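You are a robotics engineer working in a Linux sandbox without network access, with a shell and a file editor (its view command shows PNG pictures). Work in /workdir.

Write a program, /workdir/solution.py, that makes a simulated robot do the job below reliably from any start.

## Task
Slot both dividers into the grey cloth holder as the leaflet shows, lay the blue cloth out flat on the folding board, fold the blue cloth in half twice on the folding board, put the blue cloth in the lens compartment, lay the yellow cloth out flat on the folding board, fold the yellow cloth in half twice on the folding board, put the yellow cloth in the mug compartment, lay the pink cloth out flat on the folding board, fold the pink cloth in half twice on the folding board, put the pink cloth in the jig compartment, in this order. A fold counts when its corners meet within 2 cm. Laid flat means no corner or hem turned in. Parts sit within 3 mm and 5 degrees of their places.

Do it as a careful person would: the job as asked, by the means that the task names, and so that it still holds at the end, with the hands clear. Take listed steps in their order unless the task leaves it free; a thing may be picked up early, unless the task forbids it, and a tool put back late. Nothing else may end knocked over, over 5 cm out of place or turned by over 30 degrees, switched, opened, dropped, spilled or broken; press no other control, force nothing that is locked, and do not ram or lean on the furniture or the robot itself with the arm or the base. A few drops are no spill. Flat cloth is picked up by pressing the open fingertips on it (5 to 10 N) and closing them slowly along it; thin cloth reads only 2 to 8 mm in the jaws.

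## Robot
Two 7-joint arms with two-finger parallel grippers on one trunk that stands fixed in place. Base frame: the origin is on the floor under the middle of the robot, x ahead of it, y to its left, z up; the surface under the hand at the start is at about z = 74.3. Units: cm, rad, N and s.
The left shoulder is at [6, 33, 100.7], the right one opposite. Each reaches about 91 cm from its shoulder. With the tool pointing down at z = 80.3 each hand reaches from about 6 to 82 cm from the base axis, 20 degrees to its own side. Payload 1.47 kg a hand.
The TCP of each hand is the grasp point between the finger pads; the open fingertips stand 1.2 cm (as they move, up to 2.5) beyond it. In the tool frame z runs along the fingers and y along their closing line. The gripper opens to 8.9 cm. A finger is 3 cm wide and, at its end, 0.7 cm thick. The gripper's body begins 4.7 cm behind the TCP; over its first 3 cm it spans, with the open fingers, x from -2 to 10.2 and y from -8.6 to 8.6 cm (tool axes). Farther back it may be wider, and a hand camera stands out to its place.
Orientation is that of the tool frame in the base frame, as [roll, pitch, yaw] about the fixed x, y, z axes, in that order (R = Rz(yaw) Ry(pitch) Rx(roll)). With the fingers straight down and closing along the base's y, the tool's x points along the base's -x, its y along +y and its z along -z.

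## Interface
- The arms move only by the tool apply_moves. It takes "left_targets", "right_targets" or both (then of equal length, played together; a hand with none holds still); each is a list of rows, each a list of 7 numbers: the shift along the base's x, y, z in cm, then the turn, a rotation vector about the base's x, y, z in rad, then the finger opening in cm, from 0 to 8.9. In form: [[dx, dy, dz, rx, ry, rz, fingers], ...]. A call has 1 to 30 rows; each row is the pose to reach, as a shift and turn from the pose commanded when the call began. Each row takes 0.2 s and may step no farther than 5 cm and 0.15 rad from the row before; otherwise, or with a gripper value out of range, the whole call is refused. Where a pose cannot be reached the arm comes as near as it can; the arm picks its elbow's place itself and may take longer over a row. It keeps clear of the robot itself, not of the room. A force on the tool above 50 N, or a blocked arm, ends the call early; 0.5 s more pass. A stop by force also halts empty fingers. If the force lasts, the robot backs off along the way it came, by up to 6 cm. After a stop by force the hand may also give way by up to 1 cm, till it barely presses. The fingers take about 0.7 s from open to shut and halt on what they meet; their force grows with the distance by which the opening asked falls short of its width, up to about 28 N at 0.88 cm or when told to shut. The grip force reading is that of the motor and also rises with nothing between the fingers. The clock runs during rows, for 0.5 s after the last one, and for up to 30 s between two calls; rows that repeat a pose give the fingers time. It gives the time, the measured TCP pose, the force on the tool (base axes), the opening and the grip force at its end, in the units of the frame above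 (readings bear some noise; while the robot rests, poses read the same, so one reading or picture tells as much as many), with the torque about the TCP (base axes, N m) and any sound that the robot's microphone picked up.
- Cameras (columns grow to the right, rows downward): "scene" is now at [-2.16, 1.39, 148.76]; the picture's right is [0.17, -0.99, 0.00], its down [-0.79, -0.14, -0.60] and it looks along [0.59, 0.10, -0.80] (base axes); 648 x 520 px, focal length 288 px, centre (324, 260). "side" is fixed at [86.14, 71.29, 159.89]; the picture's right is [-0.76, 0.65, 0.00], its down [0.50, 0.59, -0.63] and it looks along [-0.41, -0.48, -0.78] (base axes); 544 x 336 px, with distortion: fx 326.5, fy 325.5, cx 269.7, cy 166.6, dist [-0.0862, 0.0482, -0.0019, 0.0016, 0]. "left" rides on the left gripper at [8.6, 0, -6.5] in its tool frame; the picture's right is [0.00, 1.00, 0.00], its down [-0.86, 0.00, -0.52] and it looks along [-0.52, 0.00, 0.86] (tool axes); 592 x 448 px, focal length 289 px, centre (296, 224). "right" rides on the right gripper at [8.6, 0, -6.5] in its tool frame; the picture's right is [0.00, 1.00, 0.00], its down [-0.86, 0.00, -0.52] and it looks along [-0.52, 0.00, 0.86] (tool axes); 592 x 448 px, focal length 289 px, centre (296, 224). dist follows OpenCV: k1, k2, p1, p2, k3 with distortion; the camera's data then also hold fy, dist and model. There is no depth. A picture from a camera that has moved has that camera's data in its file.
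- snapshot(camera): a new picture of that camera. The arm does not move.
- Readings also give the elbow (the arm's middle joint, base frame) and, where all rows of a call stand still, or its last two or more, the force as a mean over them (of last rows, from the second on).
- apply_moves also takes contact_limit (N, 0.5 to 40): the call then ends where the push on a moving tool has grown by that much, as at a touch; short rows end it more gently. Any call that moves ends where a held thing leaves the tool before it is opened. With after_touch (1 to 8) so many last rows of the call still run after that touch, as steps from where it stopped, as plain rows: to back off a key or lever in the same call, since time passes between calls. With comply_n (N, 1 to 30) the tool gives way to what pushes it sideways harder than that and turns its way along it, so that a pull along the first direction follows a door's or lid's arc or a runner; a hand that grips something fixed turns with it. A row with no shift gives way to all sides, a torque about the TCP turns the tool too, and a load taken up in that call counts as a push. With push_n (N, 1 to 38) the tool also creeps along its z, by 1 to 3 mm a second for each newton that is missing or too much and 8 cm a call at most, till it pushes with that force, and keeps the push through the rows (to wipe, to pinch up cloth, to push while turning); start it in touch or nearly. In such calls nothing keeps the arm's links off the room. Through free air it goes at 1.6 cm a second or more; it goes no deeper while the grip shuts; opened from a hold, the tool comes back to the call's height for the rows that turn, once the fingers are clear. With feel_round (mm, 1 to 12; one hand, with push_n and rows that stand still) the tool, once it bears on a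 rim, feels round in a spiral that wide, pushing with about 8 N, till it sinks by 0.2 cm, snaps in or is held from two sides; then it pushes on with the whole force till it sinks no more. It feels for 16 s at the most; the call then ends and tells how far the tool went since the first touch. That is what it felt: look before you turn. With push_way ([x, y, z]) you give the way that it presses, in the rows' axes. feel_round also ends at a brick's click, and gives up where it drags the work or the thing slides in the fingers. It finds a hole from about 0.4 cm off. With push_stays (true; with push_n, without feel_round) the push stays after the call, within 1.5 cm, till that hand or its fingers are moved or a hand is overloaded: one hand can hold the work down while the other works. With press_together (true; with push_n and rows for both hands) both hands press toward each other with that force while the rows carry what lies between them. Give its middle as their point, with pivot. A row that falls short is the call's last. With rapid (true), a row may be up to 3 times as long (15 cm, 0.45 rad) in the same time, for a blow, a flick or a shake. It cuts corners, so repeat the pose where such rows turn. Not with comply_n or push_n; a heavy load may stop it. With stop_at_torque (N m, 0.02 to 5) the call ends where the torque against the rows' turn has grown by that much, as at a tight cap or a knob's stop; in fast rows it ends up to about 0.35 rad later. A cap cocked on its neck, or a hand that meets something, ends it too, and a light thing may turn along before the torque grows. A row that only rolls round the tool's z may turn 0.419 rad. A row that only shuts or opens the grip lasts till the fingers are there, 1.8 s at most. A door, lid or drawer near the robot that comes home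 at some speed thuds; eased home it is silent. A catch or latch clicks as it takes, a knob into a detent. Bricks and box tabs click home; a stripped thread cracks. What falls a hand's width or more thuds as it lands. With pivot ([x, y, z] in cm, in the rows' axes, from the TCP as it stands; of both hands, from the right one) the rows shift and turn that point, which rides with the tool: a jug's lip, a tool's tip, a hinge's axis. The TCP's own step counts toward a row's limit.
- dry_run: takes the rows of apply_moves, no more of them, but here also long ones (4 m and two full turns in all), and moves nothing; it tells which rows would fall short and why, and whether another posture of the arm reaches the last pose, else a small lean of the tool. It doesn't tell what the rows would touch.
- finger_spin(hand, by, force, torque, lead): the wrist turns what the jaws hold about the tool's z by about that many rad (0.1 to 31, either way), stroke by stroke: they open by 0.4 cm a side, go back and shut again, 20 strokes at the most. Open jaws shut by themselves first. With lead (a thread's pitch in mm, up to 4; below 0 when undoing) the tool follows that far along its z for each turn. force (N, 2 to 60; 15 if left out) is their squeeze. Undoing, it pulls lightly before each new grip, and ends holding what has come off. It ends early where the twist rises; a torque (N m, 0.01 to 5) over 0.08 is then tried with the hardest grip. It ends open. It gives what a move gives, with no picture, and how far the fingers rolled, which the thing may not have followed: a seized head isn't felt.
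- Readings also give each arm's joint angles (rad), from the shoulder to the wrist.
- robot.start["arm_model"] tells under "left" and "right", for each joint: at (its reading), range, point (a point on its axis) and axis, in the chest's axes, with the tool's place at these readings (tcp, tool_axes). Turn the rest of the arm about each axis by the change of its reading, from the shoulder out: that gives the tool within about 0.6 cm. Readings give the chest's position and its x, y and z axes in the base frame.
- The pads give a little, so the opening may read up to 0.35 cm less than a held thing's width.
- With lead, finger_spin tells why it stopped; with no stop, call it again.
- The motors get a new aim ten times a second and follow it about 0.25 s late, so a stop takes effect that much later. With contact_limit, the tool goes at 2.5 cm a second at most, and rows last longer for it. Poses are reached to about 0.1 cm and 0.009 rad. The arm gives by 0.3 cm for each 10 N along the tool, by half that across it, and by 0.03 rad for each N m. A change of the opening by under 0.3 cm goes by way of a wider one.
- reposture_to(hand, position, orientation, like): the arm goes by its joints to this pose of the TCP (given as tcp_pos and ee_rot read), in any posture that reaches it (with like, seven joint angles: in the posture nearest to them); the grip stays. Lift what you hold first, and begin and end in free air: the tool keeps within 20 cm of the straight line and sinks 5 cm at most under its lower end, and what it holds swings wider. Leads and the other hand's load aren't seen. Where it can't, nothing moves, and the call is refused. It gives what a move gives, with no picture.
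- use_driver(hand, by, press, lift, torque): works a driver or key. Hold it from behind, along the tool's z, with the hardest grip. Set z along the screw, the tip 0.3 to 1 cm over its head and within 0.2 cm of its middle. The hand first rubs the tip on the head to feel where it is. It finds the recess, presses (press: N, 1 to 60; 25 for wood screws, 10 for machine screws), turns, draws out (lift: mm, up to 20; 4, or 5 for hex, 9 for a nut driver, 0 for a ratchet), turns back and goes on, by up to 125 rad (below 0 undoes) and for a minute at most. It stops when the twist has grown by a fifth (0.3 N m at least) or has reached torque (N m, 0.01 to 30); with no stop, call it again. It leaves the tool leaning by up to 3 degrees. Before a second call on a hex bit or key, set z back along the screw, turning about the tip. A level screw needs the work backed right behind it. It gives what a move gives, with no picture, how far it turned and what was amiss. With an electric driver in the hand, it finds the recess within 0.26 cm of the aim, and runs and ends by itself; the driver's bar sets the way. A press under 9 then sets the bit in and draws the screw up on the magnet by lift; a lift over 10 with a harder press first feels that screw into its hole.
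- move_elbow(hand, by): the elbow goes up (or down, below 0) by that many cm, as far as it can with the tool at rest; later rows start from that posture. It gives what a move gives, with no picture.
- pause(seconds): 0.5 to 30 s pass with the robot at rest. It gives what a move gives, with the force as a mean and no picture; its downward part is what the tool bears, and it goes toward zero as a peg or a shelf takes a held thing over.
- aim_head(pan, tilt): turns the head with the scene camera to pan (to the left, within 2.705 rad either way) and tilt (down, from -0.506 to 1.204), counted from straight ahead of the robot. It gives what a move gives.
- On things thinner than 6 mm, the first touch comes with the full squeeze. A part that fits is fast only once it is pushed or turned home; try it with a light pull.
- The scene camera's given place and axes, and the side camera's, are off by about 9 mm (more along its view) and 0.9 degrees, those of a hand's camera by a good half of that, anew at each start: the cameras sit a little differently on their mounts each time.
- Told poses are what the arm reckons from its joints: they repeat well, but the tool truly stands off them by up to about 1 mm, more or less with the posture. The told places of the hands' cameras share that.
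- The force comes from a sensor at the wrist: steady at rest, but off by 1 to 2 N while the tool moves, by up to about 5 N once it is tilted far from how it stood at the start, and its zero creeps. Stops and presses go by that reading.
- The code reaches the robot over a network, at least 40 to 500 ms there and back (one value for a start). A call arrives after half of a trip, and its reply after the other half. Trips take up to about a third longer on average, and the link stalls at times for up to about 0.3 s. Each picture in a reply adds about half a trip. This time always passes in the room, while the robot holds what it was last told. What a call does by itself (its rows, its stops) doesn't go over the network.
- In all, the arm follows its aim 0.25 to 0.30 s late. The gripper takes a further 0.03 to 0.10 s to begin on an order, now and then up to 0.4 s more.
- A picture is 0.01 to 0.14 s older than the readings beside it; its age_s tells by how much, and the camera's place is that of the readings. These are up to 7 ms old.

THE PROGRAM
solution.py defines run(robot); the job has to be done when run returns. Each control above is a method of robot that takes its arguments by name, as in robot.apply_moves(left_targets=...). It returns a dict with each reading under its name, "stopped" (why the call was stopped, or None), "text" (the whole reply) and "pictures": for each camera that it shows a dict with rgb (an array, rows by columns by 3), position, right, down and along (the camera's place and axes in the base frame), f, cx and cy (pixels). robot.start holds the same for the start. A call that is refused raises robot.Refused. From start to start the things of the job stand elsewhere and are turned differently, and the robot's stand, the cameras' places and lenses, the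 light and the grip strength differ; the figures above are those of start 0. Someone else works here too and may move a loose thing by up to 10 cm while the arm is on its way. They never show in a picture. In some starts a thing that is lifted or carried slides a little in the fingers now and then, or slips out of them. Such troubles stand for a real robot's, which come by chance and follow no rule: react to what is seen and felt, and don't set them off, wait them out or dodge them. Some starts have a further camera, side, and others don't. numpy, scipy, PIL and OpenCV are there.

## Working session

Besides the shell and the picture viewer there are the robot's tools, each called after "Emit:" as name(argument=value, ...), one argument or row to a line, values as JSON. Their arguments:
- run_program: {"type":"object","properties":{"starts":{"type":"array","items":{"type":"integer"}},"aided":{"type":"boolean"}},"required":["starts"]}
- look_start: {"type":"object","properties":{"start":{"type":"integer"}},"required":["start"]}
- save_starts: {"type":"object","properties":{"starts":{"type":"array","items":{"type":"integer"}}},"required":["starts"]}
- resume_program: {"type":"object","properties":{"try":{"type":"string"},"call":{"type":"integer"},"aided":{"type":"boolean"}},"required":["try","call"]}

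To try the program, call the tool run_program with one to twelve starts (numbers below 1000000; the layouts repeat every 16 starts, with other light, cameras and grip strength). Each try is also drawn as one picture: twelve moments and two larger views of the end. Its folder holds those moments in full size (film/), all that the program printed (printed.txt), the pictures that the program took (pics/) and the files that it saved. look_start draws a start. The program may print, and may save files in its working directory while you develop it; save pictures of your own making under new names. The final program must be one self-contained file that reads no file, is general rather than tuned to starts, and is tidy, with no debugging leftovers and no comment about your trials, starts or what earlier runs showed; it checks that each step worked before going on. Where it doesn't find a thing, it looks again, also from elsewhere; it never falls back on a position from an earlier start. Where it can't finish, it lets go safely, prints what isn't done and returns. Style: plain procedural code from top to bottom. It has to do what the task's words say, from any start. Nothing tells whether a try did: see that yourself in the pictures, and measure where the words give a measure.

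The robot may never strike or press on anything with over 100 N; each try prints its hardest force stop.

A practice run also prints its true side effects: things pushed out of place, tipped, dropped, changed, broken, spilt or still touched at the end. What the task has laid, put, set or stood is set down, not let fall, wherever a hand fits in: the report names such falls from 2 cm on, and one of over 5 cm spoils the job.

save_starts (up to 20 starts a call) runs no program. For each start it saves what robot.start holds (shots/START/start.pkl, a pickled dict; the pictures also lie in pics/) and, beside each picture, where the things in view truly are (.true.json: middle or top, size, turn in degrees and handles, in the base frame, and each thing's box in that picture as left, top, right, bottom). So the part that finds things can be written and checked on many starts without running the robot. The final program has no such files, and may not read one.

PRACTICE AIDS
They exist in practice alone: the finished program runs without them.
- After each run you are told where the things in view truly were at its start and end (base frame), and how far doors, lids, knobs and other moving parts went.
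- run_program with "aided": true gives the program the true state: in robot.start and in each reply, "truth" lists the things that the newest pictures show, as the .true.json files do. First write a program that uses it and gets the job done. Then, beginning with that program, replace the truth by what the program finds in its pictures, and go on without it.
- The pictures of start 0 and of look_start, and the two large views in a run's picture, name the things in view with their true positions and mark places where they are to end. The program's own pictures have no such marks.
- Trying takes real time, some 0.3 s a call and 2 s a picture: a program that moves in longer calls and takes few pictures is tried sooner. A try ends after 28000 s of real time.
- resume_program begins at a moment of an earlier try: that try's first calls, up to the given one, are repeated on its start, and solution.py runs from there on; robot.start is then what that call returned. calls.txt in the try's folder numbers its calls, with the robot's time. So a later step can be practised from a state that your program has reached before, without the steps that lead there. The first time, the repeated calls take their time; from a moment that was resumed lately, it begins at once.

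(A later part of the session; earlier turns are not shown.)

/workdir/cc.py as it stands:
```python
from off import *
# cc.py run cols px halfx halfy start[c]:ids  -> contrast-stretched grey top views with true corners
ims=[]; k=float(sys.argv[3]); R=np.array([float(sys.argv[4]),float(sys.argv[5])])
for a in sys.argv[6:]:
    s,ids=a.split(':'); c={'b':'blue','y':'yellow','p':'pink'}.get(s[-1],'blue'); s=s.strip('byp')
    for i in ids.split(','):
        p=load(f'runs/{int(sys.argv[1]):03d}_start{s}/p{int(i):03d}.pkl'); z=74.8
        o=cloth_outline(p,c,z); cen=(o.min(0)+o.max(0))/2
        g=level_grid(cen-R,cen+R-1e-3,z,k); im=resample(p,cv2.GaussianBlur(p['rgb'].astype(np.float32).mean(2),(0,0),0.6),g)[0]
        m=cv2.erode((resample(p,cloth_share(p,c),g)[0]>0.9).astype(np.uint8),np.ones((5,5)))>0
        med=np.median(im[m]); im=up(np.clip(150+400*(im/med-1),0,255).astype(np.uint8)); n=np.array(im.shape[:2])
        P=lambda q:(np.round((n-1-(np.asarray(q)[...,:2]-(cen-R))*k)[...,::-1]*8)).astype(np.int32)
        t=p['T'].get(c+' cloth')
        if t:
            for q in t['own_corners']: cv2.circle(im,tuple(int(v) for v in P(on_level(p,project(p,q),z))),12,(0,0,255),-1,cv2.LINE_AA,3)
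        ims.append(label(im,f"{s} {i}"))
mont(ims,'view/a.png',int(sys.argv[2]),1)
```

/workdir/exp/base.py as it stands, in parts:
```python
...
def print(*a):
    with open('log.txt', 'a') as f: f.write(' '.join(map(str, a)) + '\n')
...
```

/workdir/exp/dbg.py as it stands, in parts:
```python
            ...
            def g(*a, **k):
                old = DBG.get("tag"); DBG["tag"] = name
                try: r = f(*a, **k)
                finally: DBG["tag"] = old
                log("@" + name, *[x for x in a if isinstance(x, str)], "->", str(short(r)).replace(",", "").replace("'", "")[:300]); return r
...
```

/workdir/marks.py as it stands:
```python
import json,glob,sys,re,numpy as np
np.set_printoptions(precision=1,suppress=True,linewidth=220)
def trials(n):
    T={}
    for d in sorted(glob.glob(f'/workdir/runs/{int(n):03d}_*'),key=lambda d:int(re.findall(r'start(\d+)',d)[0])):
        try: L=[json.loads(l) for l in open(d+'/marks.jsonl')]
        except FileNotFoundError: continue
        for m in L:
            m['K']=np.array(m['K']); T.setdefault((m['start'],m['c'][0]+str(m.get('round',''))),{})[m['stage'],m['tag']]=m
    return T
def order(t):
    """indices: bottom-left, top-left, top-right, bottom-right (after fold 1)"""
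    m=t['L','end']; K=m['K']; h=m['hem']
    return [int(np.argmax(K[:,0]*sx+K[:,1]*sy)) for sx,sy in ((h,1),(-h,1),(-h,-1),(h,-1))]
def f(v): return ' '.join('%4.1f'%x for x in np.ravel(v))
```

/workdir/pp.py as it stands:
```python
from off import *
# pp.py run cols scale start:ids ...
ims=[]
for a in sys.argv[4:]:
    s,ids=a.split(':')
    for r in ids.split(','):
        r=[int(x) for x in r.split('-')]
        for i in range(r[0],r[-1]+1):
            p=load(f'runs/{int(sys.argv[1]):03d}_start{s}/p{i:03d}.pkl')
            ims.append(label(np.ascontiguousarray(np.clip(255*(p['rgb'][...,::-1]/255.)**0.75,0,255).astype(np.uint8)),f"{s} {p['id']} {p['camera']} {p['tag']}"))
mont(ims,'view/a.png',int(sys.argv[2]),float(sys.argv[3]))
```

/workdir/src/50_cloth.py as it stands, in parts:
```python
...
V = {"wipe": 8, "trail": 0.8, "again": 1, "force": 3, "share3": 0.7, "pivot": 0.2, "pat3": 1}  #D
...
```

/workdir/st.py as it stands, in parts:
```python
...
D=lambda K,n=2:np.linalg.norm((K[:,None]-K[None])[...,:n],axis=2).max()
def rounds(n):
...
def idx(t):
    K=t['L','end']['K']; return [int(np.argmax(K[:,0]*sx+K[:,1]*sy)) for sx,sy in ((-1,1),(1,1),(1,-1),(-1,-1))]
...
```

View /workdir/view/a.png

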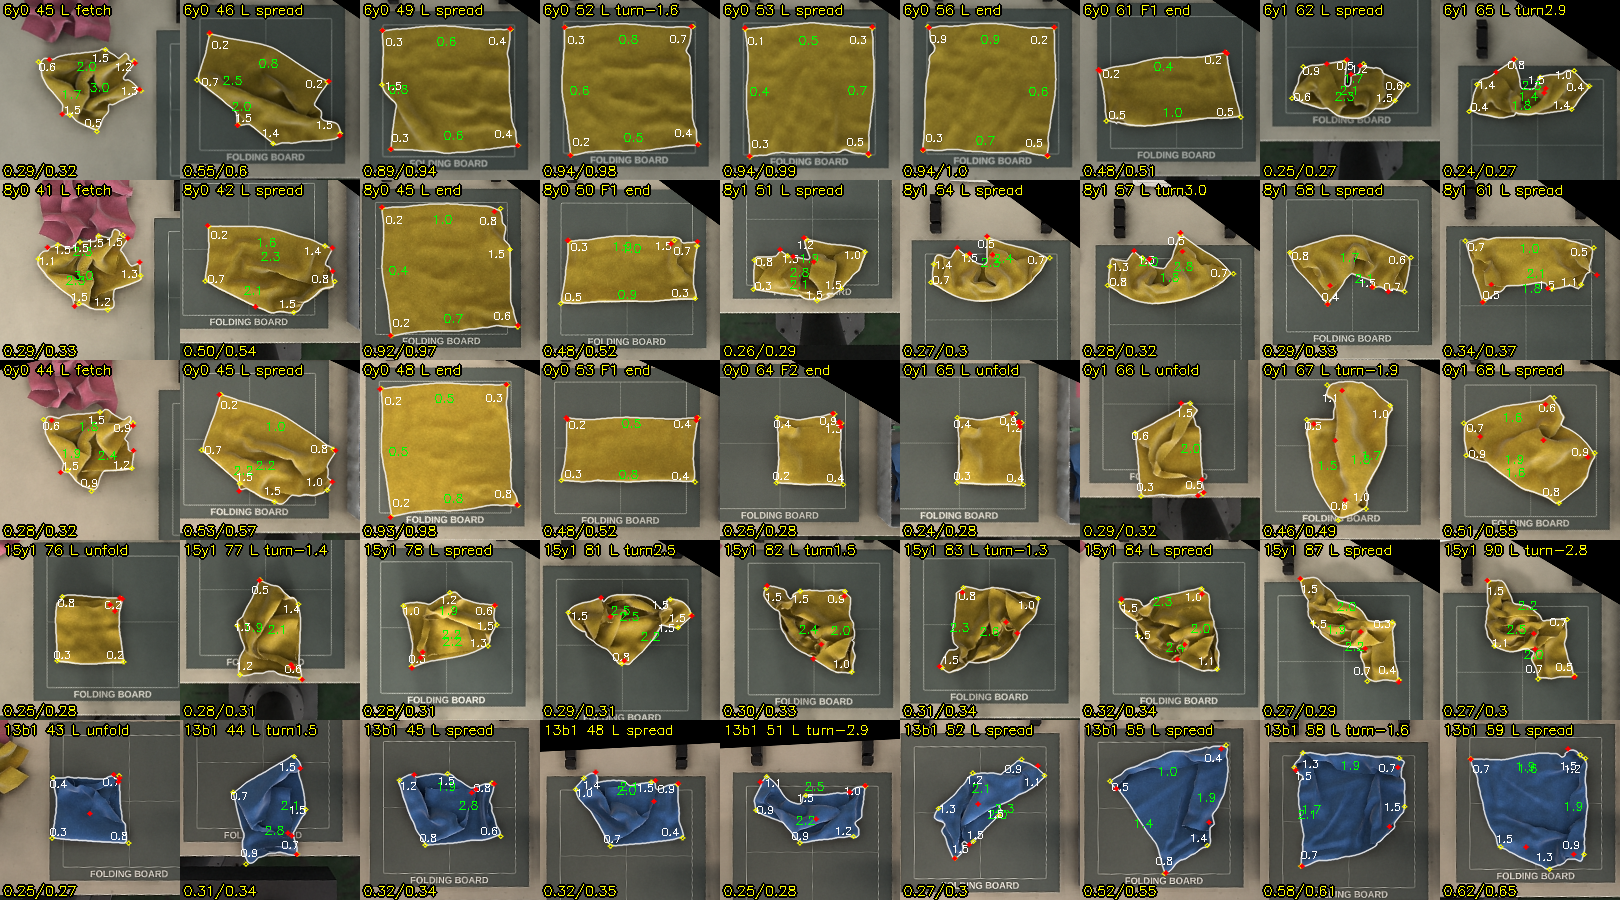

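```bash
cd /workdir && cat > d1.py <<'E'
from st import *
for name,L,t in rounds(sys.argv[1]):
    if ('F1','servo') not in t: continue
    i=idx(t); g=lambda tag:t['F1',tag]['K'][i]; H=lambda tag,h:np.array(t['F1',tag]['hands'][h]); V=t['F1','servo']['V']
    if ('F1','end') not in t: print(name,'ABORT flat',f(t['L','end']['K'][i][[0,3]]),'bottom',f(g('servo')[[0,3]]),t['F1','servo']['pic']); continue
    for h,(b,u),sg in (('left',(0,1),1),('right',(3,2),-1)):
        m=np.array([1,sg,1]); e=lambda tag:f(((g(tag)[u]-g(tag)[b])*m)[:2])
        print(name,h[0],'z%.1f'%t['L','end']['K'][i][u,2],'pin',f((g('pinched')[u]-H('pinched',h)[:3])*m),'o%.2f'%H('pinched',h)[3],'|bot',f(g('servo')[b]*m),'sx',f((V['seen_'+h]-g('servo')[b,:2])[0]),'|held',f((g('held')[u]-H('held',h)[:3])*m),'|bm',f(((g('held')-g('servo'))[b]*m)[:2]),f(((g('end')-g('held'))[b]*m)[:2]),'|e',e('pull '+h),'>',e('open'),'>',e('end'),*[V.get(k) for k in sys.argv[2:]])
E
python3 d1.py 42 trail again force
```

```text
  0b0 l z0.2 pin  1.8  1.6 -0.2 o0.64 |bot  7.3 13.0  0.1 sx  0.0 |held  2.0  1.0 -0.5 |bm  1.1 -0.1  0.1  0.2 |e -0.7  0.1 > -0.9  0.7 > -0.9  0.4 0 1 3.5
  0b0 r z0.1 pin  1.8  1.0 -0.1 o0.24 |bot  4.4 10.6  0.1 sx  0.3 |held  1.5  1.3 -0.2 |bm  0.0  0.1  1.6  1.6 |e -1.0 -1.0 > -0.5 -0.6 > -0.3 -0.8 0 1 3.5
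  0y0 l z0.1 pin  2.2  1.4 -0.2 o0.24 |bot  3.2 11.0  0.1 sx  1.2 |held  2.0  1.4 -0.4 |bm  2.7  0.2  0.2 -0.4 |e -0.6 -0.3 > -0.5 -0.3 > -0.4 -0.3 0.8 1 2.5
  0y0 r z0.2 pin  1.2  1.7 -0.2 o0.24 |bot  5.3 13.8  0.8 sx -0.1 |held  1.0  1.9 -0.2 |bm  0.3  0.8  0.5  0.7 |e -0.7 -0.1 > -0.6  0.1 > -0.7 -0.3 0.8 1 2.5
  1b0 l z0.1 pin  1.7  1.3 -0.0 o0.49 |bot  3.8 11.6  0.7 sx  0.1 |held  1.7  1.4 -0.3 |bm -0.1  0.1  0.3  0.7 |e  0.2 -0.7 >  0.2 -0.6 >  0.1 -0.5 0 0 3.5
  1b0 r z0.1 pin  1.6  1.2 -0.2 o0.23 |bot  6.2 12.8  0.4 sx -0.1 |held  1.7  1.0 -0.1 |bm  0.1 -0.0  0.3  0.2 |e -0.4 -1.2 > -0.4 -1.2 > -0.6 -1.2 0 0 3.5
  1y0 l z0.1 pin  1.8  1.3 -0.0 o0.23 |bot  4.2 14.5  0.2 sx  0.1 |held  1.9  1.0 -0.5 |bm  0.2  0.2  0.3  0.2 |e -0.4 -1.3 > -0.3 -0.4 > -0.4 -0.3 0 1 3.5
  1y0 r z0.1 pin  1.5  1.2 -0.2 o0.23 |bot  4.2 10.7  0.4 sx -0.0 |held  1.4  1.3 -0.3 |bm -0.1  0.4  0.4 -0.2 |e -0.2 -0.6 > -0.2 -0.0 > -0.1 -0.2 0 1 3.5
  1p0 ABORT flat -13.1 12.1  0.1 -13.3 -12.8  0.1 bottom  3.7 10.4  2.5  6.7 -13.4  0.1 77
  1p1 l z0.1 pin  2.1  0.7 -0.0 o0.23 |bot  3.2  9.9  2.5 sx  1.6 |held  1.6  1.2 -0.3 |bm -0.2  0.4  1.7  2.2 |e  0.1 -1.6 > -0.1 -0.2 > -0.1  0.1 0.8 1 2.5
  1p1 r z0.1 pin  1.6  1.2 -0.2 o0.23 |bot  5.6 14.0  0.3 sx -0.0 |held  1.8  1.1 -0.3 |bm  0.6 -0.3  0.2 -0.3 |e -0.5 -0.8 > -0.6 -0.5 > -0.5 -0.5 0.8 1 2.5
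  2b0 l z0.6 pin  2.0  1.1 -0.2 o0.31 |bot  5.0 12.3  1.6 sx -0.6 |held  2.0  1.4 -0.4 |bm -0.2  0.1  0.3  0.8 |e -0.2 -0.1 > -0.4  0.9 > -0.5  0.9 0.8 1 2.5
  2b0 r z0.1 pin  1.7  1.3 -0.1 o0.25 |bot  6.1 12.6  0.2 sx  0.0 |held  1.5  0.9 -0.5 |bm  0.1 -0.0  0.3  0.1 |e -0.2 -1.0 > -0.2 -1.0 > -0.2 -1.1 0.8 1 2.5
  2y0 l z0.1 pin  1.9  1.3 -0.2 o0.25 |bot  5.0 12.4  0.3 sx -0.0 |held  2.0  1.4 -0.5 |bm  0.3  0.0  0.1  0.2 |e  0.1  0.0 >  0.0  0.9 > -0.2  0.9 0.8 1 2.5
  2y0 r z0.1 pin  1.7  1.3 -0.1 o0.25 |bot  6.0 13.2  1.3 sx -0.2 |held  1.9  1.2 -0.2 |bm  0.2 -0.0  0.4  0.2 |e -0.2 -1.5 > -0.3 -1.4 > -0.2 -1.4 0.8 1 2.5
  2p0 ABORT flat -12.1 11.5  0.9 -13.2 -12.9  0.2 bottom  3.4 10.1  1.5  5.6 -14.0  0.1 77
  2p1 ABORT flat -12.3 11.5  0.9 -13.0 -13.0  0.1 bottom  3.5 11.2  1.5  7.3 -12.8  0.1 82
  2p2 ABORT flat -12.6 11.7  0.9 -13.6 -12.9  0.1 bottom  3.7 10.6  1.5  6.5 -13.6  0.1 87
  2p3 ABORT flat -12.5 11.4  0.9 -13.5 -13.2  0.1 bottom  3.6 10.5  1.5  6.2 -13.8  0.2 92
  3b0 l z0.1 pin  2.1  1.2 -0.2 o1.00 |bot  6.3 14.2  0.3 sx -0.0 |held  2.0  0.9 -0.4 |bm  0.4  0.3  0.3  0.2 |e -0.2 -0.8 > -0.2  0.2 > -0.3 -0.1 0.8 1 3.5
  3b0 r z0.1 pin  1.8  1.0 -0.1 o0.24 |bot  6.3 10.9  0.1 sx -0.1 |held  1.6  1.1 -0.4 |bm  0.3 -0.0  0.2  0.1 |e -0.5 -0.5 >  0.0 -0.5 >  0.0 -0.5 0.8 1 3.5
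  3y0 l z0.2 pin  1.9  1.2 -0.0 o0.24 |bot  4.0 11.5  0.1 sx -0.0 |held  1.8  1.4 -0.4 |bm  0.0  0.9 -0.2  0.8 |e  0.6 -0.6 >  0.7 -0.6 >  0.7 -0.6 0.8 0 2.5
  3y0 r z0.1 pin  1.6  1.4 -0.1 o0.88 |bot  5.9 12.4  0.9 sx -0.4 |held  1.2  1.4 -0.3 |bm  0.3  0.3  0.2 -0.1 |e -1.4  0.1 > -1.4  0.1 > -1.4 -0.0 0.8 0 2.5
  3p0 l z0.1 pin  1.8  1.2 -0.1 o0.24 |bot  5.0 11.8  0.3 sx -0.0 |held  1.8  1.2 -0.5 |bm  0.0 -0.1  0.0  1.0 |e  0.3 -1.0 >  0.3 -1.0 >  0.2 -0.7 0.8 0 2.5
  3p0 r z0.3 pin  1.7  1.3 -0.1 o0.24 |bot  4.9 13.4  0.1 sx -0.2 |held  1.8  1.3 -0.4 |bm  0.1 -0.0  0.1 -0.0 |e -0.2 -1.1 > -0.2 -1.1 > -0.2 -1.1 0.8 0 2.5
  4b0 l z0.1 pin  2.2  0.1 -0.1 o0.36 |bot  3.2 11.1  1.0 sx -0.2 |held  2.3  0.2 -0.1 |bm  0.0  0.0  1.4  3.0 |e -0.2 -3.5 >  0.1 -2.1 >  0.2 -1.6 0 1 2.5
  4b0 r z0.1 pin  1.8  1.2 -0.2 o0.24 |bot  5.2 13.2  0.7 sx -0.1 |held  1.9  1.1 -0.1 |bm  0.5 -0.1  0.8 -2.1 |e -0.6  0.7 > -0.8  0.8 > -1.0  0.5 0 1 2.5
  4b1 l z2.0 pin  0.6  0.0  0.2 o0.40 |bot  7.4 12.6  0.7 sx -0.3 |held  0.7 -0.0  0.1 |bm  1.1 -0.1  0.4  0.3 |e -2.7 -1.6 > -2.7 -1.6 > -2.9 -1.2 0 0 3.5
  4b1 r z0.1 pin  1.6  1.5 -0.1 o0.28 |bot  4.0 12.4  0.6 sx -0.1 |held  1.3  1.5 -0.4 |bm -0.1 -0.0  0.2  0.1 |e -0.1 -0.7 > -0.1 -0.7 >  0.2 -0.8 0 0 3.5
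  6b0 l z0.1 pin  2.2  1.4 -0.1 o0.28 |bot  5.0 10.4  0.8 sx -0.3 |held  2.0  1.4 -0.3 |bm -0.1  0.3  0.2 -0.2 |e  0.4 -1.0 >  0.7  0.1 >  0.6  0.5 0 1 3.5
  6b0 r z0.1 pin  1.8  1.3 -0.1 o0.25 |bot  6.0 13.6  0.9 sx -0.2 |held  1.9  1.2 -0.2 |bm  0.6  0.1  0.4  0.5 |e -0.7 -1.1 > -0.7  0.3 > -0.9 -0.2 0 1 3.5
  6y0 l z0.1 pin  1.7  1.3 -0.1 o0.45 |bot  2.2 14.7  0.5 sx -0.0 |held  1.7  1.5 -0.6 |bm  0.0  0.2  0.2  0.7 |e  0.3 -0.3 >  0.1 -0.1 > -0.2 -0.3 0 1 2.5
  6y0 r z0.1 pin  1.9  1.2 -0.1 o0.28 |bot  5.5 10.0  0.5 sx -0.2 |held  1.9  1.0 -0.4 |bm  0.0  0.1  0.2 -0.0 |e -0.1 -0.5 >  0.2 -0.5 >  0.3 -0.4 0 1 2.5
  8b0 l z0.1 pin  1.9  1.3 -0.1 o0.25 |bot  5.7 12.9  0.1 sx -0.1 |held  2.1  1.2 -0.2 |bm  0.4 -0.5  0.1  0.1 |e -0.3 -0.4 > -0.3 -0.3 > -0.3 -0.5 0.8 1 3.5
  8b0 r z0.1 pin  1.9  1.3 -0.1 o0.25 |bot  3.6 12.2  1.0 sx -0.1 |held  1.4  1.2 -0.3 |bm -0.5  0.7  0.8  0.1 |e -0.3 -0.8 > -0.5  0.2 > -0.3  0.2 0.8 1 3.5
  8y0 l z0.1 pin  2.0  1.2 -0.1 o0.25 |bot  5.8 10.4  0.3 sx -0.1 |held  2.1  1.3 -0.4 |bm -0.1  0.2  0.1  1.1 |e  0.3 -0.4 >  0.4 -0.5 > -0.1  0.1 0 0 3.5
  8y0 r z0.1 pin  1.0 -0.2 -0.2 o0.87 |bot  5.1 14.4  0.1 sx  0.1 |held  1.1 -0.3 -0.3 |bm  0.2  0.3  0.2 -0.6 |e -0.7 -5.1 > -0.7 -5.1 > -0.5 -5.3 0 0 3.5
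 10b0 l z0.9 pin  2.1  1.2  0.0 o0.32 |bot  5.9 13.6  0.1 sx -0.0 |held  2.1  1.2 -0.2 |bm  0.2 -0.2  0.4  0.1 |e  0.1  0.2 > -0.2  0.5 > -0.3  0.4 0 1 2.5
 10b0 r z0.1 pin  1.7  1.3 -0.1 o0.24 |bot  5.6 12.0  0.1 sx -0.0 |held  1.5  1.1 -0.4 |bm -0.2  0.2  0.0  0.2 |e  0.3 -1.1 >  0.5 -0.8 >  0.6 -1.0 0 1 2.5
 10y0 ABORT flat -13.4 13.4  0.1 -12.7 -8.8  1.2 bottom  3.5  6.5  0.1  3.3 -9.1  0.1 66
 10y1 ABORT flat -13.3 13.8  0.2 -12.6 -8.5  1.2 bottom  5.2  6.3  0.7  4.2 -9.3  0.1 71
 10y2 ABORT flat -13.7 13.9  0.2 -12.4 -8.5  1.2 bottom  5.1  6.2  0.7  4.0 -9.2  0.1 76
 11b0 ABORT flat -13.6 11.9  0.1 -12.5 -13.1  0.1 bottom  5.3 12.1  0.1  2.3 -12.1  2.1 31
 11b1 l z0.1 pin  1.8  1.1 -0.1 o0.24 |bot  6.3 13.1  0.1 sx  0.1 |held  1.6  1.2 -0.2 |bm  0.4  0.2  0.2  0.0 |e -0.6 -0.3 > -0.6 -0.2 > -0.4 -0.6 0.8 1 3.5
 11b1 r z0.1 pin  2.2 -0.1  0.0 o0.24 |bot  4.7 11.2  2.2 sx -0.4 |held  2.2  0.1 -0.0 |bm -0.1 -0.1  1.6  1.2 |e -0.9 -1.1 > -1.0  0.2 > -0.6  0.2 0.8 1 3.5
 11b2 ABORT flat -13.1 11.5  0.5 -12.1 -12.3  0.1 bottom  3.5 11.8  0.5  3.2 -11.1  0.1 86
 13b0 l z0.1 pin  2.0  0.5  0.0 o0.24 |bot  6.6 12.0  0.1 sx -0.2 |held  1.7  0.8 -0.4 |bm  0.3  0.0  0.2  0.4 |e -0.6  0.2 > -0.7  0.3 > -0.8  0.2 0.8 1 3.5
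 13b0 r z0.1 pin  1.9  1.7 -0.2 o1.00 |bot  4.7 11.5  1.9 sx -0.1 |held  2.4 -0.5 -0.5 |bm -0.4 -0.1  2.0  1.7 |e  0.3 -1.4 > -0.5 -0.5 > -0.2 -0.6 0.8 1 3.5
 15b0 l z0.1 pin  2.0  1.3 -0.1 o0.32 |bot  4.4 11.3  0.8 sx -0.2 |held  2.0  1.4 -0.4 |bm -0.2  0.8  0.9  0.5 |e -0.5 -0.6 > -0.6  0.8 > -0.6  1.0 0.8 1 2.5
 15b0 r z0.1 pin  1.7  1.3 -0.1 o0.25 |bot  5.0 13.4  0.4 sx -0.0 |held  1.9  1.2 -0.3 |bm  0.2 -0.3  0.4 -0.0 |e -0.3 -0.7 > -0.3 -0.5 > -0.3 -0.9 0.8 1 2.5
 15y0 l z1.1 pin  0.7  0.1 -0.1 o0.83 |bot  5.4 13.5  1.7 sx -0.4 |held  0.9  0.2  0.0 |bm  0.3  0.2  0.4  0.6 |e -1.7 -1.5 > -1.8 -0.5 > -1.8 -0.9 0.8 1 2.5
 15y0 r z0.1 pin  1.7  1.4 -0.1 o0.25 |bot  3.0  9.8  0.1 sx  1.3 |held  1.8  1.3 -0.3 |bm  0.2  0.1  0.4 -0.0 |e  1.0  0.9 >  1.2  0.9 >  1.2  0.9 0.8 1 2.5
```

```bash
cd /workdir && cat > d2.py <<'E'
from st import *
R=np.array([[0,1,0],[-1,0,0],[0,0,1]])
for name,L,t in rounds(sys.argv[1]):
    if ('F2','end') not in t: continue
    i=idx(t); g=lambda tag:t['F2',tag]['K'][i]; H=lambda tag:np.array(t['F2',tag]['hands']['left']); a,b,c,d=np.array(t['F2','ready']['V']['fig'])
    r=lambda tag:f(g(tag)[2:]-g(tag)[0])
    print(name,'b',f(b[0]),'rdy',f(g('ready')[2:,[0,2]]),'|grip',f((g('pinched')[2:]-H('pinched')[:3])[:,[0,2]]),'o%.2f'%H('pinched')[3],'|held',f((g('held')[2:]-H('held')[:3])[:,[0,2]]),'|out',r('out'),'|end',r('end'),'p%d'%t['F2','pinched']['pic'])
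E
cat > d3.py <<'E'
from st import *
for name,L,t in rounds(sys.argv[1]):
    if ('S','end') not in t: continue
    i=idx(t); g=lambda tag:t['S',tag]['K'][i]; H=lambda tag:np.array(t['S',tag]['hands']['right']); V=t['S','end']['V']
    v=g('held').mean(0)-H('held')[:3]; R=np.array([[0,1,0],[-1,0,0],[0,0,1]]) if v[1]>0 else np.eye(3)
    r=lambda tag,R:f(((g(tag)[1:]-g(tag)[0])@R)[:,:2])
    print(name,'D',f([D(t['F2','end']['K'])]+[D(g(k)) for k in('ready','pinched','held','out','end')]),'o%.2f'%H('pinched')[3],'rdy',r('ready',np.eye(3)),'|out',r('out',R),'|end',r('end',R),'z',f([np.ptp(g(k)[:,2]) for k in ('out','end')]),*[V.get(k) for k in sys.argv[2:]],'p%d'%t['S','pinched']['pic'])
E
python3 d2.py 42; python3 d3.py 42 share3 pivot
```

```text
  0b0 b -20.8 rdy -20.0 -0.1 -20.4 -1.4 |grip -1.4  1.5 -2.6 -0.3 o0.28 |held  1.0  1.5 -0.9  2.2 |out -0.1  0.5  0.6 -0.9  0.1  1.9 |end -0.2  0.4  0.5 -0.8  0.1  1.8 p36
  0y0 b -21.4 rdy -21.0 -0.2 -21.2 -0.7 |grip -1.9 -0.0 -3.2  0.4 o0.28 |held -1.1  1.9 -1.8  3.3 |out  1.4  1.4  0.0 -0.3  0.1  0.8 |end  1.7  1.3  0.0 -0.3  0.0  0.5 p62
  1b0 b -20.9 rdy -20.1 -0.2 -21.1 -1.0 |grip -2.0  1.1 -2.9  0.9 o0.29 |held  1.9  1.3  1.4  2.1 |out  0.4  0.4 -0.3  0.3 -0.4  0.3 |end  0.5  0.4 -0.3  0.3 -0.4  0.3 p34
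  1y0 b -20.0 rdy -20.0 -0.3 -20.2 -0.5 |grip -1.8  1.5 -2.2  0.4 o0.29 |held  1.5  1.7  1.3  1.7 |out -0.3  0.0  0.9 -0.8  0.0  1.1 |end -0.2  0.0  0.7 -0.8  0.0  0.9 p60
  1p1 b -21.0 rdy -20.6 -0.6 -21.0 -1.3 |grip -2.2  1.6 -2.8  1.2 o0.29 |held  2.4  1.9  2.1  2.0 |out  0.8  0.2  0.5  0.4 -0.5  0.8 |end  0.8  0.2  0.4  0.4 -0.5  0.8 p85
  2b0 b -20.4 rdy -19.4 -0.1 -20.3 -0.7 |grip -1.4  0.6 -2.1  0.9 o0.28 |held  1.1  1.2  0.6  2.0 |out  0.8  0.3  1.0  0.7 -0.1  1.1 |end  0.7  0.2  0.9  0.6 -0.2  0.9 p41
  2y0 b -21.4 rdy -20.0 -0.0 -21.4 -0.4 |grip -0.5  1.6 -1.2  2.3 o0.28 |held  2.4  0.8  2.7  1.7 |out  0.9  0.7  0.3  0.9  0.2  0.3 |end  0.8  0.7  0.3  0.8  0.2  0.3 p60
  3b0 b -20.5 rdy -20.2 -0.2 -20.5 -0.9 |grip -1.7  1.9 -2.5  0.5 o0.28 |held  2.2  1.5  1.2  1.9 |out -0.2  0.0  0.4 -0.9  0.0  0.7 |end -0.1  0.0  0.3 -0.9 -0.1  0.7 p33
  3y0 b -20.1 rdy -20.0  0.1 -20.1 -0.2 |grip -0.3 -0.5 -2.4  0.4 o0.32 |held -0.6  0.2  1.6  1.0 |out -3.6  0.4  1.7 -1.2 -0.7  1.7 |end -3.0  0.3  1.2 -0.9 -0.8  0.4 p64
  3p0 b -20.9 rdy -20.1 -0.3 -20.9 -1.2 |grip -1.8  1.5 -2.7  1.1 o0.28 |held  2.4  1.7  1.9  2.1 |out  0.0  0.1  0.8 -0.4 -0.4  1.6 |end  0.1  0.1  0.6 -0.3 -0.5  1.3 p84
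  4b1 b -20.4 rdy -19.5 -0.1 -20.3 -0.6 |grip -1.6  0.7 -2.0  0.8 o0.28 |held  1.6  1.2  1.6  1.5 |out -0.7  0.3  1.8 -0.6  1.2  2.2 |end -0.4  0.1  0.6 -0.3  0.8  0.9 p85
  6b0 b -21.0 rdy -20.8 -0.6 -20.8 -0.9 |grip -2.3  1.9 -2.2  1.5 o0.28 |held  1.8  2.4  1.7  2.0 |out  1.2  0.1  0.7  0.2 -1.1  0.8 |end  1.4  0.2  0.6  0.4 -1.0  0.5 p37
  8b0 b -20.7 rdy -20.4  0.0 -20.2  0.0 |grip -2.0  1.7 -2.0  1.0 o0.28 |held  1.5  1.9  1.1  1.4 |out -0.1  0.6  0.6 -1.2  0.3  0.7 |end  0.0  0.6  0.5 -1.2  0.2  0.5 p33
 10b0 b -20.1 rdy -19.4 -0.1 -20.4 -0.6 |grip -1.5  0.6 -2.1  0.4 o0.28 |held  1.8  0.8  1.1  1.8 |out  0.3  0.5  0.8  0.2  0.9  1.2 |end  0.3  0.5  0.6  0.2  0.9  1.0 p34
 11b1 b -20.5 rdy -20.4  0.6 -20.3  0.8 |grip -1.7  1.3 -1.6  1.4 o0.29 |held  2.1  1.1  1.9  0.8 |out -0.5  0.8  0.5 -1.0  0.4  0.4 |end -0.5  0.8  0.4 -1.0  0.1  0.2 p39
 13b0 b -20.6 rdy -19.7  0.2 -20.5  0.2 |grip -1.7 -0.5 -2.2 -0.7 o0.32 |held -0.5  1.1 -4.8 -0.7 |out -0.9  1.1  3.1 -7.5  6.0  0.9 |end  0.6  1.1  0.8 -7.1  5.8  0.9 p40
 15b0 b -21.2 rdy -20.2 -0.3 -21.1 -0.9 |grip -1.4  1.2 -2.2  1.4 o0.29 |held  2.4  1.2  2.5  1.6 |out  1.0  0.3  0.1  1.1 -0.1  0.2 |end  1.0  0.3  0.1  1.1 -0.1  0.2 p37
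 15y0 b -20.6 rdy -20.3 -0.4 -19.1 -0.9 |grip -2.3  1.0 -1.0 -1.0 o0.29 |held  1.8  1.3 -0.2  0.7 |out -0.2 -0.6  0.8 -2.9  0.8  1.7 |end -0.2 -0.5 -0.1 -2.7  1.0  1.1 p73
  0b0 D  1.5  1.6  1.3  2.0  2.0  2.5 o0.32 rdy  1.0 -0.3  0.4  0.2 -0.1  0.8 |out  1.4 -1.4  0.8 -0.4  1.2 -0.2 |end  1.9 -1.6  1.3 -0.6  0.8 -0.5 z  2.2  1.3 0.65 0.3 p40
  1b0 D  1.1  1.0  1.0  1.2  1.2  1.3 o0.43 rdy -0.1  0.3  0.5 -0.5 -0.4 -0.4 |out  0.3  1.2  0.9  0.3  0.1  0.2 |end  0.4  1.2  1.0  0.3  0.1  0.2 z  0.5  0.5 0.75 0.3 p38
  1y0 D  0.8  0.9  1.0  1.0  1.6  1.6 o0.43 rdy  0.4  0.3 -0.1  0.3 -0.2  0.9 |out  0.7  0.2  0.3  0.2 -0.7  1.0 |end  0.6  0.2  0.3  0.2 -0.7  1.1 z  1.1  1.0 0.75 0.3 p64
  1p1 D  0.8  0.9  0.8  0.8  1.3  1.3 o0.43 rdy  0.1 -0.1  0.2 -0.7 -0.7 -0.4 |out  0.1 -0.2  0.2 -0.7 -1.0 -0.1 |end  0.2 -0.2  0.3 -0.7 -0.9 -0.1 z  0.5  0.5 0.75 0 p89
  2b0 D  0.9  0.9  1.1  1.2  1.0  1.0 o0.76 rdy  0.3 -0.8  0.1 -0.7 -0.5 -0.6 |out  0.3 -0.8  0.7 -0.7 -0.1 -0.2 |end  0.4 -0.8  0.7 -0.7 -0.1 -0.2 z  0.9  0.7 0.65 0 p45
  2y0 D  1.1  0.9  0.8  0.8  1.0  1.1 o0.45 rdy  0.1 -0.9  0.5 -0.8  0.0 -0.7 |out  0.4 -0.9  0.7 -0.7  0.0 -0.5 |end  0.4 -1.0  0.7 -0.8  0.0 -0.6 z  0.3  0.3 0.75 0 p64
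  3b0 D  0.9  0.9  0.9  1.2  1.1  1.2 o0.40 rdy  0.3  0.1  0.0  0.2 -0.1  0.9 |out  0.2  0.0  0.0 -0.1 -0.4  0.9 |end  0.2  0.1  0.0 -0.1 -0.4  1.0 z  0.7  0.7 0.65 0 p37
  3y0 D  3.0  2.5  2.1  2.0  2.6  2.7 o0.84 rdy -0.7  0.6  0.2  2.5 -1.1  0.8 |out -0.6  0.7  0.2  2.6 -1.7  1.3 |end -0.6  0.6  0.2  2.7 -1.6  1.3 z  0.7  0.6 0.75 0.3 p68
  3p0 D  0.7  1.2  0.7  0.8  0.9  1.0 o0.44 rdy -0.1  0.3  0.0 -0.2 -1.0  0.4 |out  0.2  0.0  0.4 -0.4 -0.3  0.2 |end  0.2  0.0  0.5 -0.4 -0.3  0.2 z  1.4  1.2 0.65 0.3 p88
  6b0 D  1.6  1.8  1.5  2.2  1.9  1.9 o0.40 rdy -0.7 -0.9  0.0 -1.4 -1.3 -0.2 |out -0.3 -1.0  0.3 -1.6 -1.0 -0.2 |end -0.4 -1.0  0.1 -1.6 -1.2 -0.2 z  0.9  0.6 0.75 0 p41
  8b0 D  1.3  1.3  1.7  1.7  1.6  1.6 o0.47 rdy  0.1  0.6  0.5  0.0  0.0  1.2 |out  0.5  0.4  1.4 -0.6  0.7  0.8 |end  0.5  0.5  1.4 -0.6  0.7  0.8 z  0.5  0.4 0.75 0.3 p37
 10b0 D  0.9  0.9  1.3  1.5  1.5  1.4 o0.44 rdy -0.2 -0.2  0.2 -0.7  0.3 -0.8 |out -0.4  0.0  0.3 -1.1  0.5 -1.2 |end -0.4 -0.1  0.3 -1.1  0.4 -1.2 z  0.9  0.9 0.65 0.3 p38
 11b1 D  1.0  1.0  1.0  8.2  6.0  5.3 o0.84 rdy  0.4  0.5  0.8  0.5  0.1  1.0 |out -4.7  0.2 -0.1 -3.4  0.4  2.6 |end -4.7 -0.2  0.1 -2.4 -0.7  2.6 z  6.4  6.3 0.75 0 p43
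 15b0 D  1.1  1.4  1.1  1.4  1.6  1.5 o0.43 rdy  0.7 -1.0  0.4 -1.2 -0.1 -1.4 |out  0.7 -1.2  0.5 -1.5 -0.6 -1.5 |end  0.8 -1.1  0.6 -1.4 -0.5 -1.4 z  0.3  0.4 0.65 0.3 p41
```

```bash
cd /workdir && sed -i 's/ims.append(label(np.ascontiguousarray(np.clip(255\*(p\[.rgb.\]\[...,::-1\]/ims.append(label(np.ascontiguousarray(np.clip(255*(p["rgb"][...,::-1]/' pp.py && python3 pp.py 42 4 0.68 0:62,63,36,37 3:64,65 13:40,41 11:43,44 15:37,38
```

```text
(no output)
```

View /workdir/view/a.png

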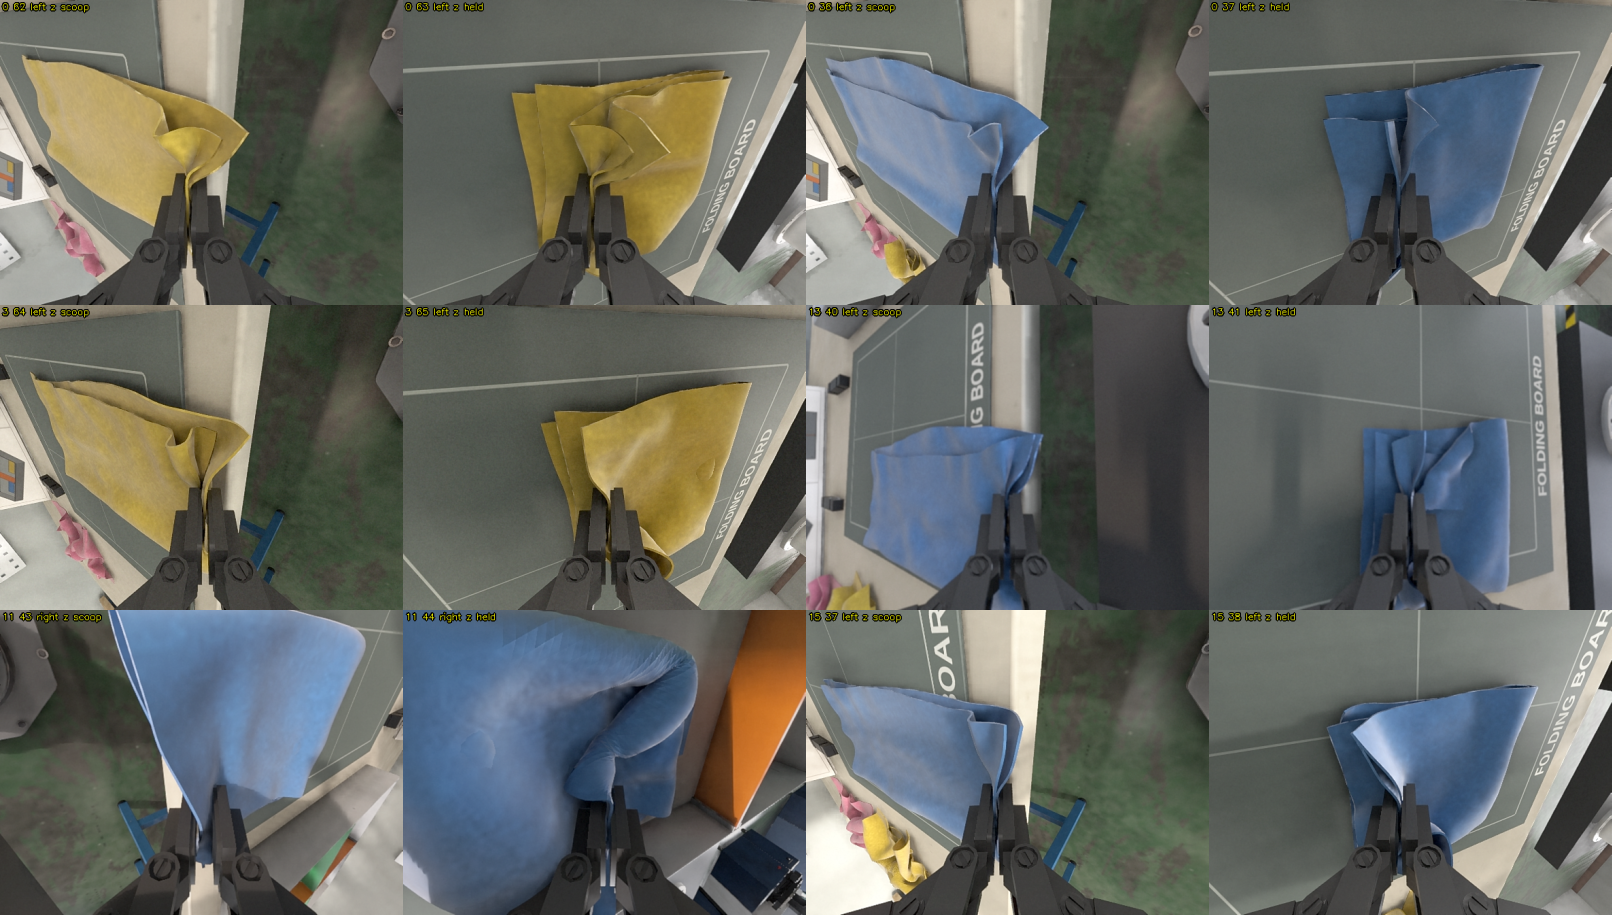

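```bash
cd /workdir && cat > pid.py <<'E'
from st import *
want=sys.argv[4].split(',') if len(sys.argv)>4 else None
R={n.strip():t for n,L,t in rounds(sys.argv[1])}
print(' '.join('%s:%d'%(n[:-1],R[n][sys.argv[2],sys.argv[3]]['pic']) for n in (want or R) if (sys.argv[2],sys.argv[3]) in R[n]))
E
sed -i 's/150+400\*/150+250*/' cc.py; python3 cc.py 42 4 12 15 15 $(python3 pid.py 42 L end 8y0,15y0,4b1,10y0,2p0,1p0,11b0,13b0,3y0,4b0,0y0,0b0)
```

```text
(no output)
```

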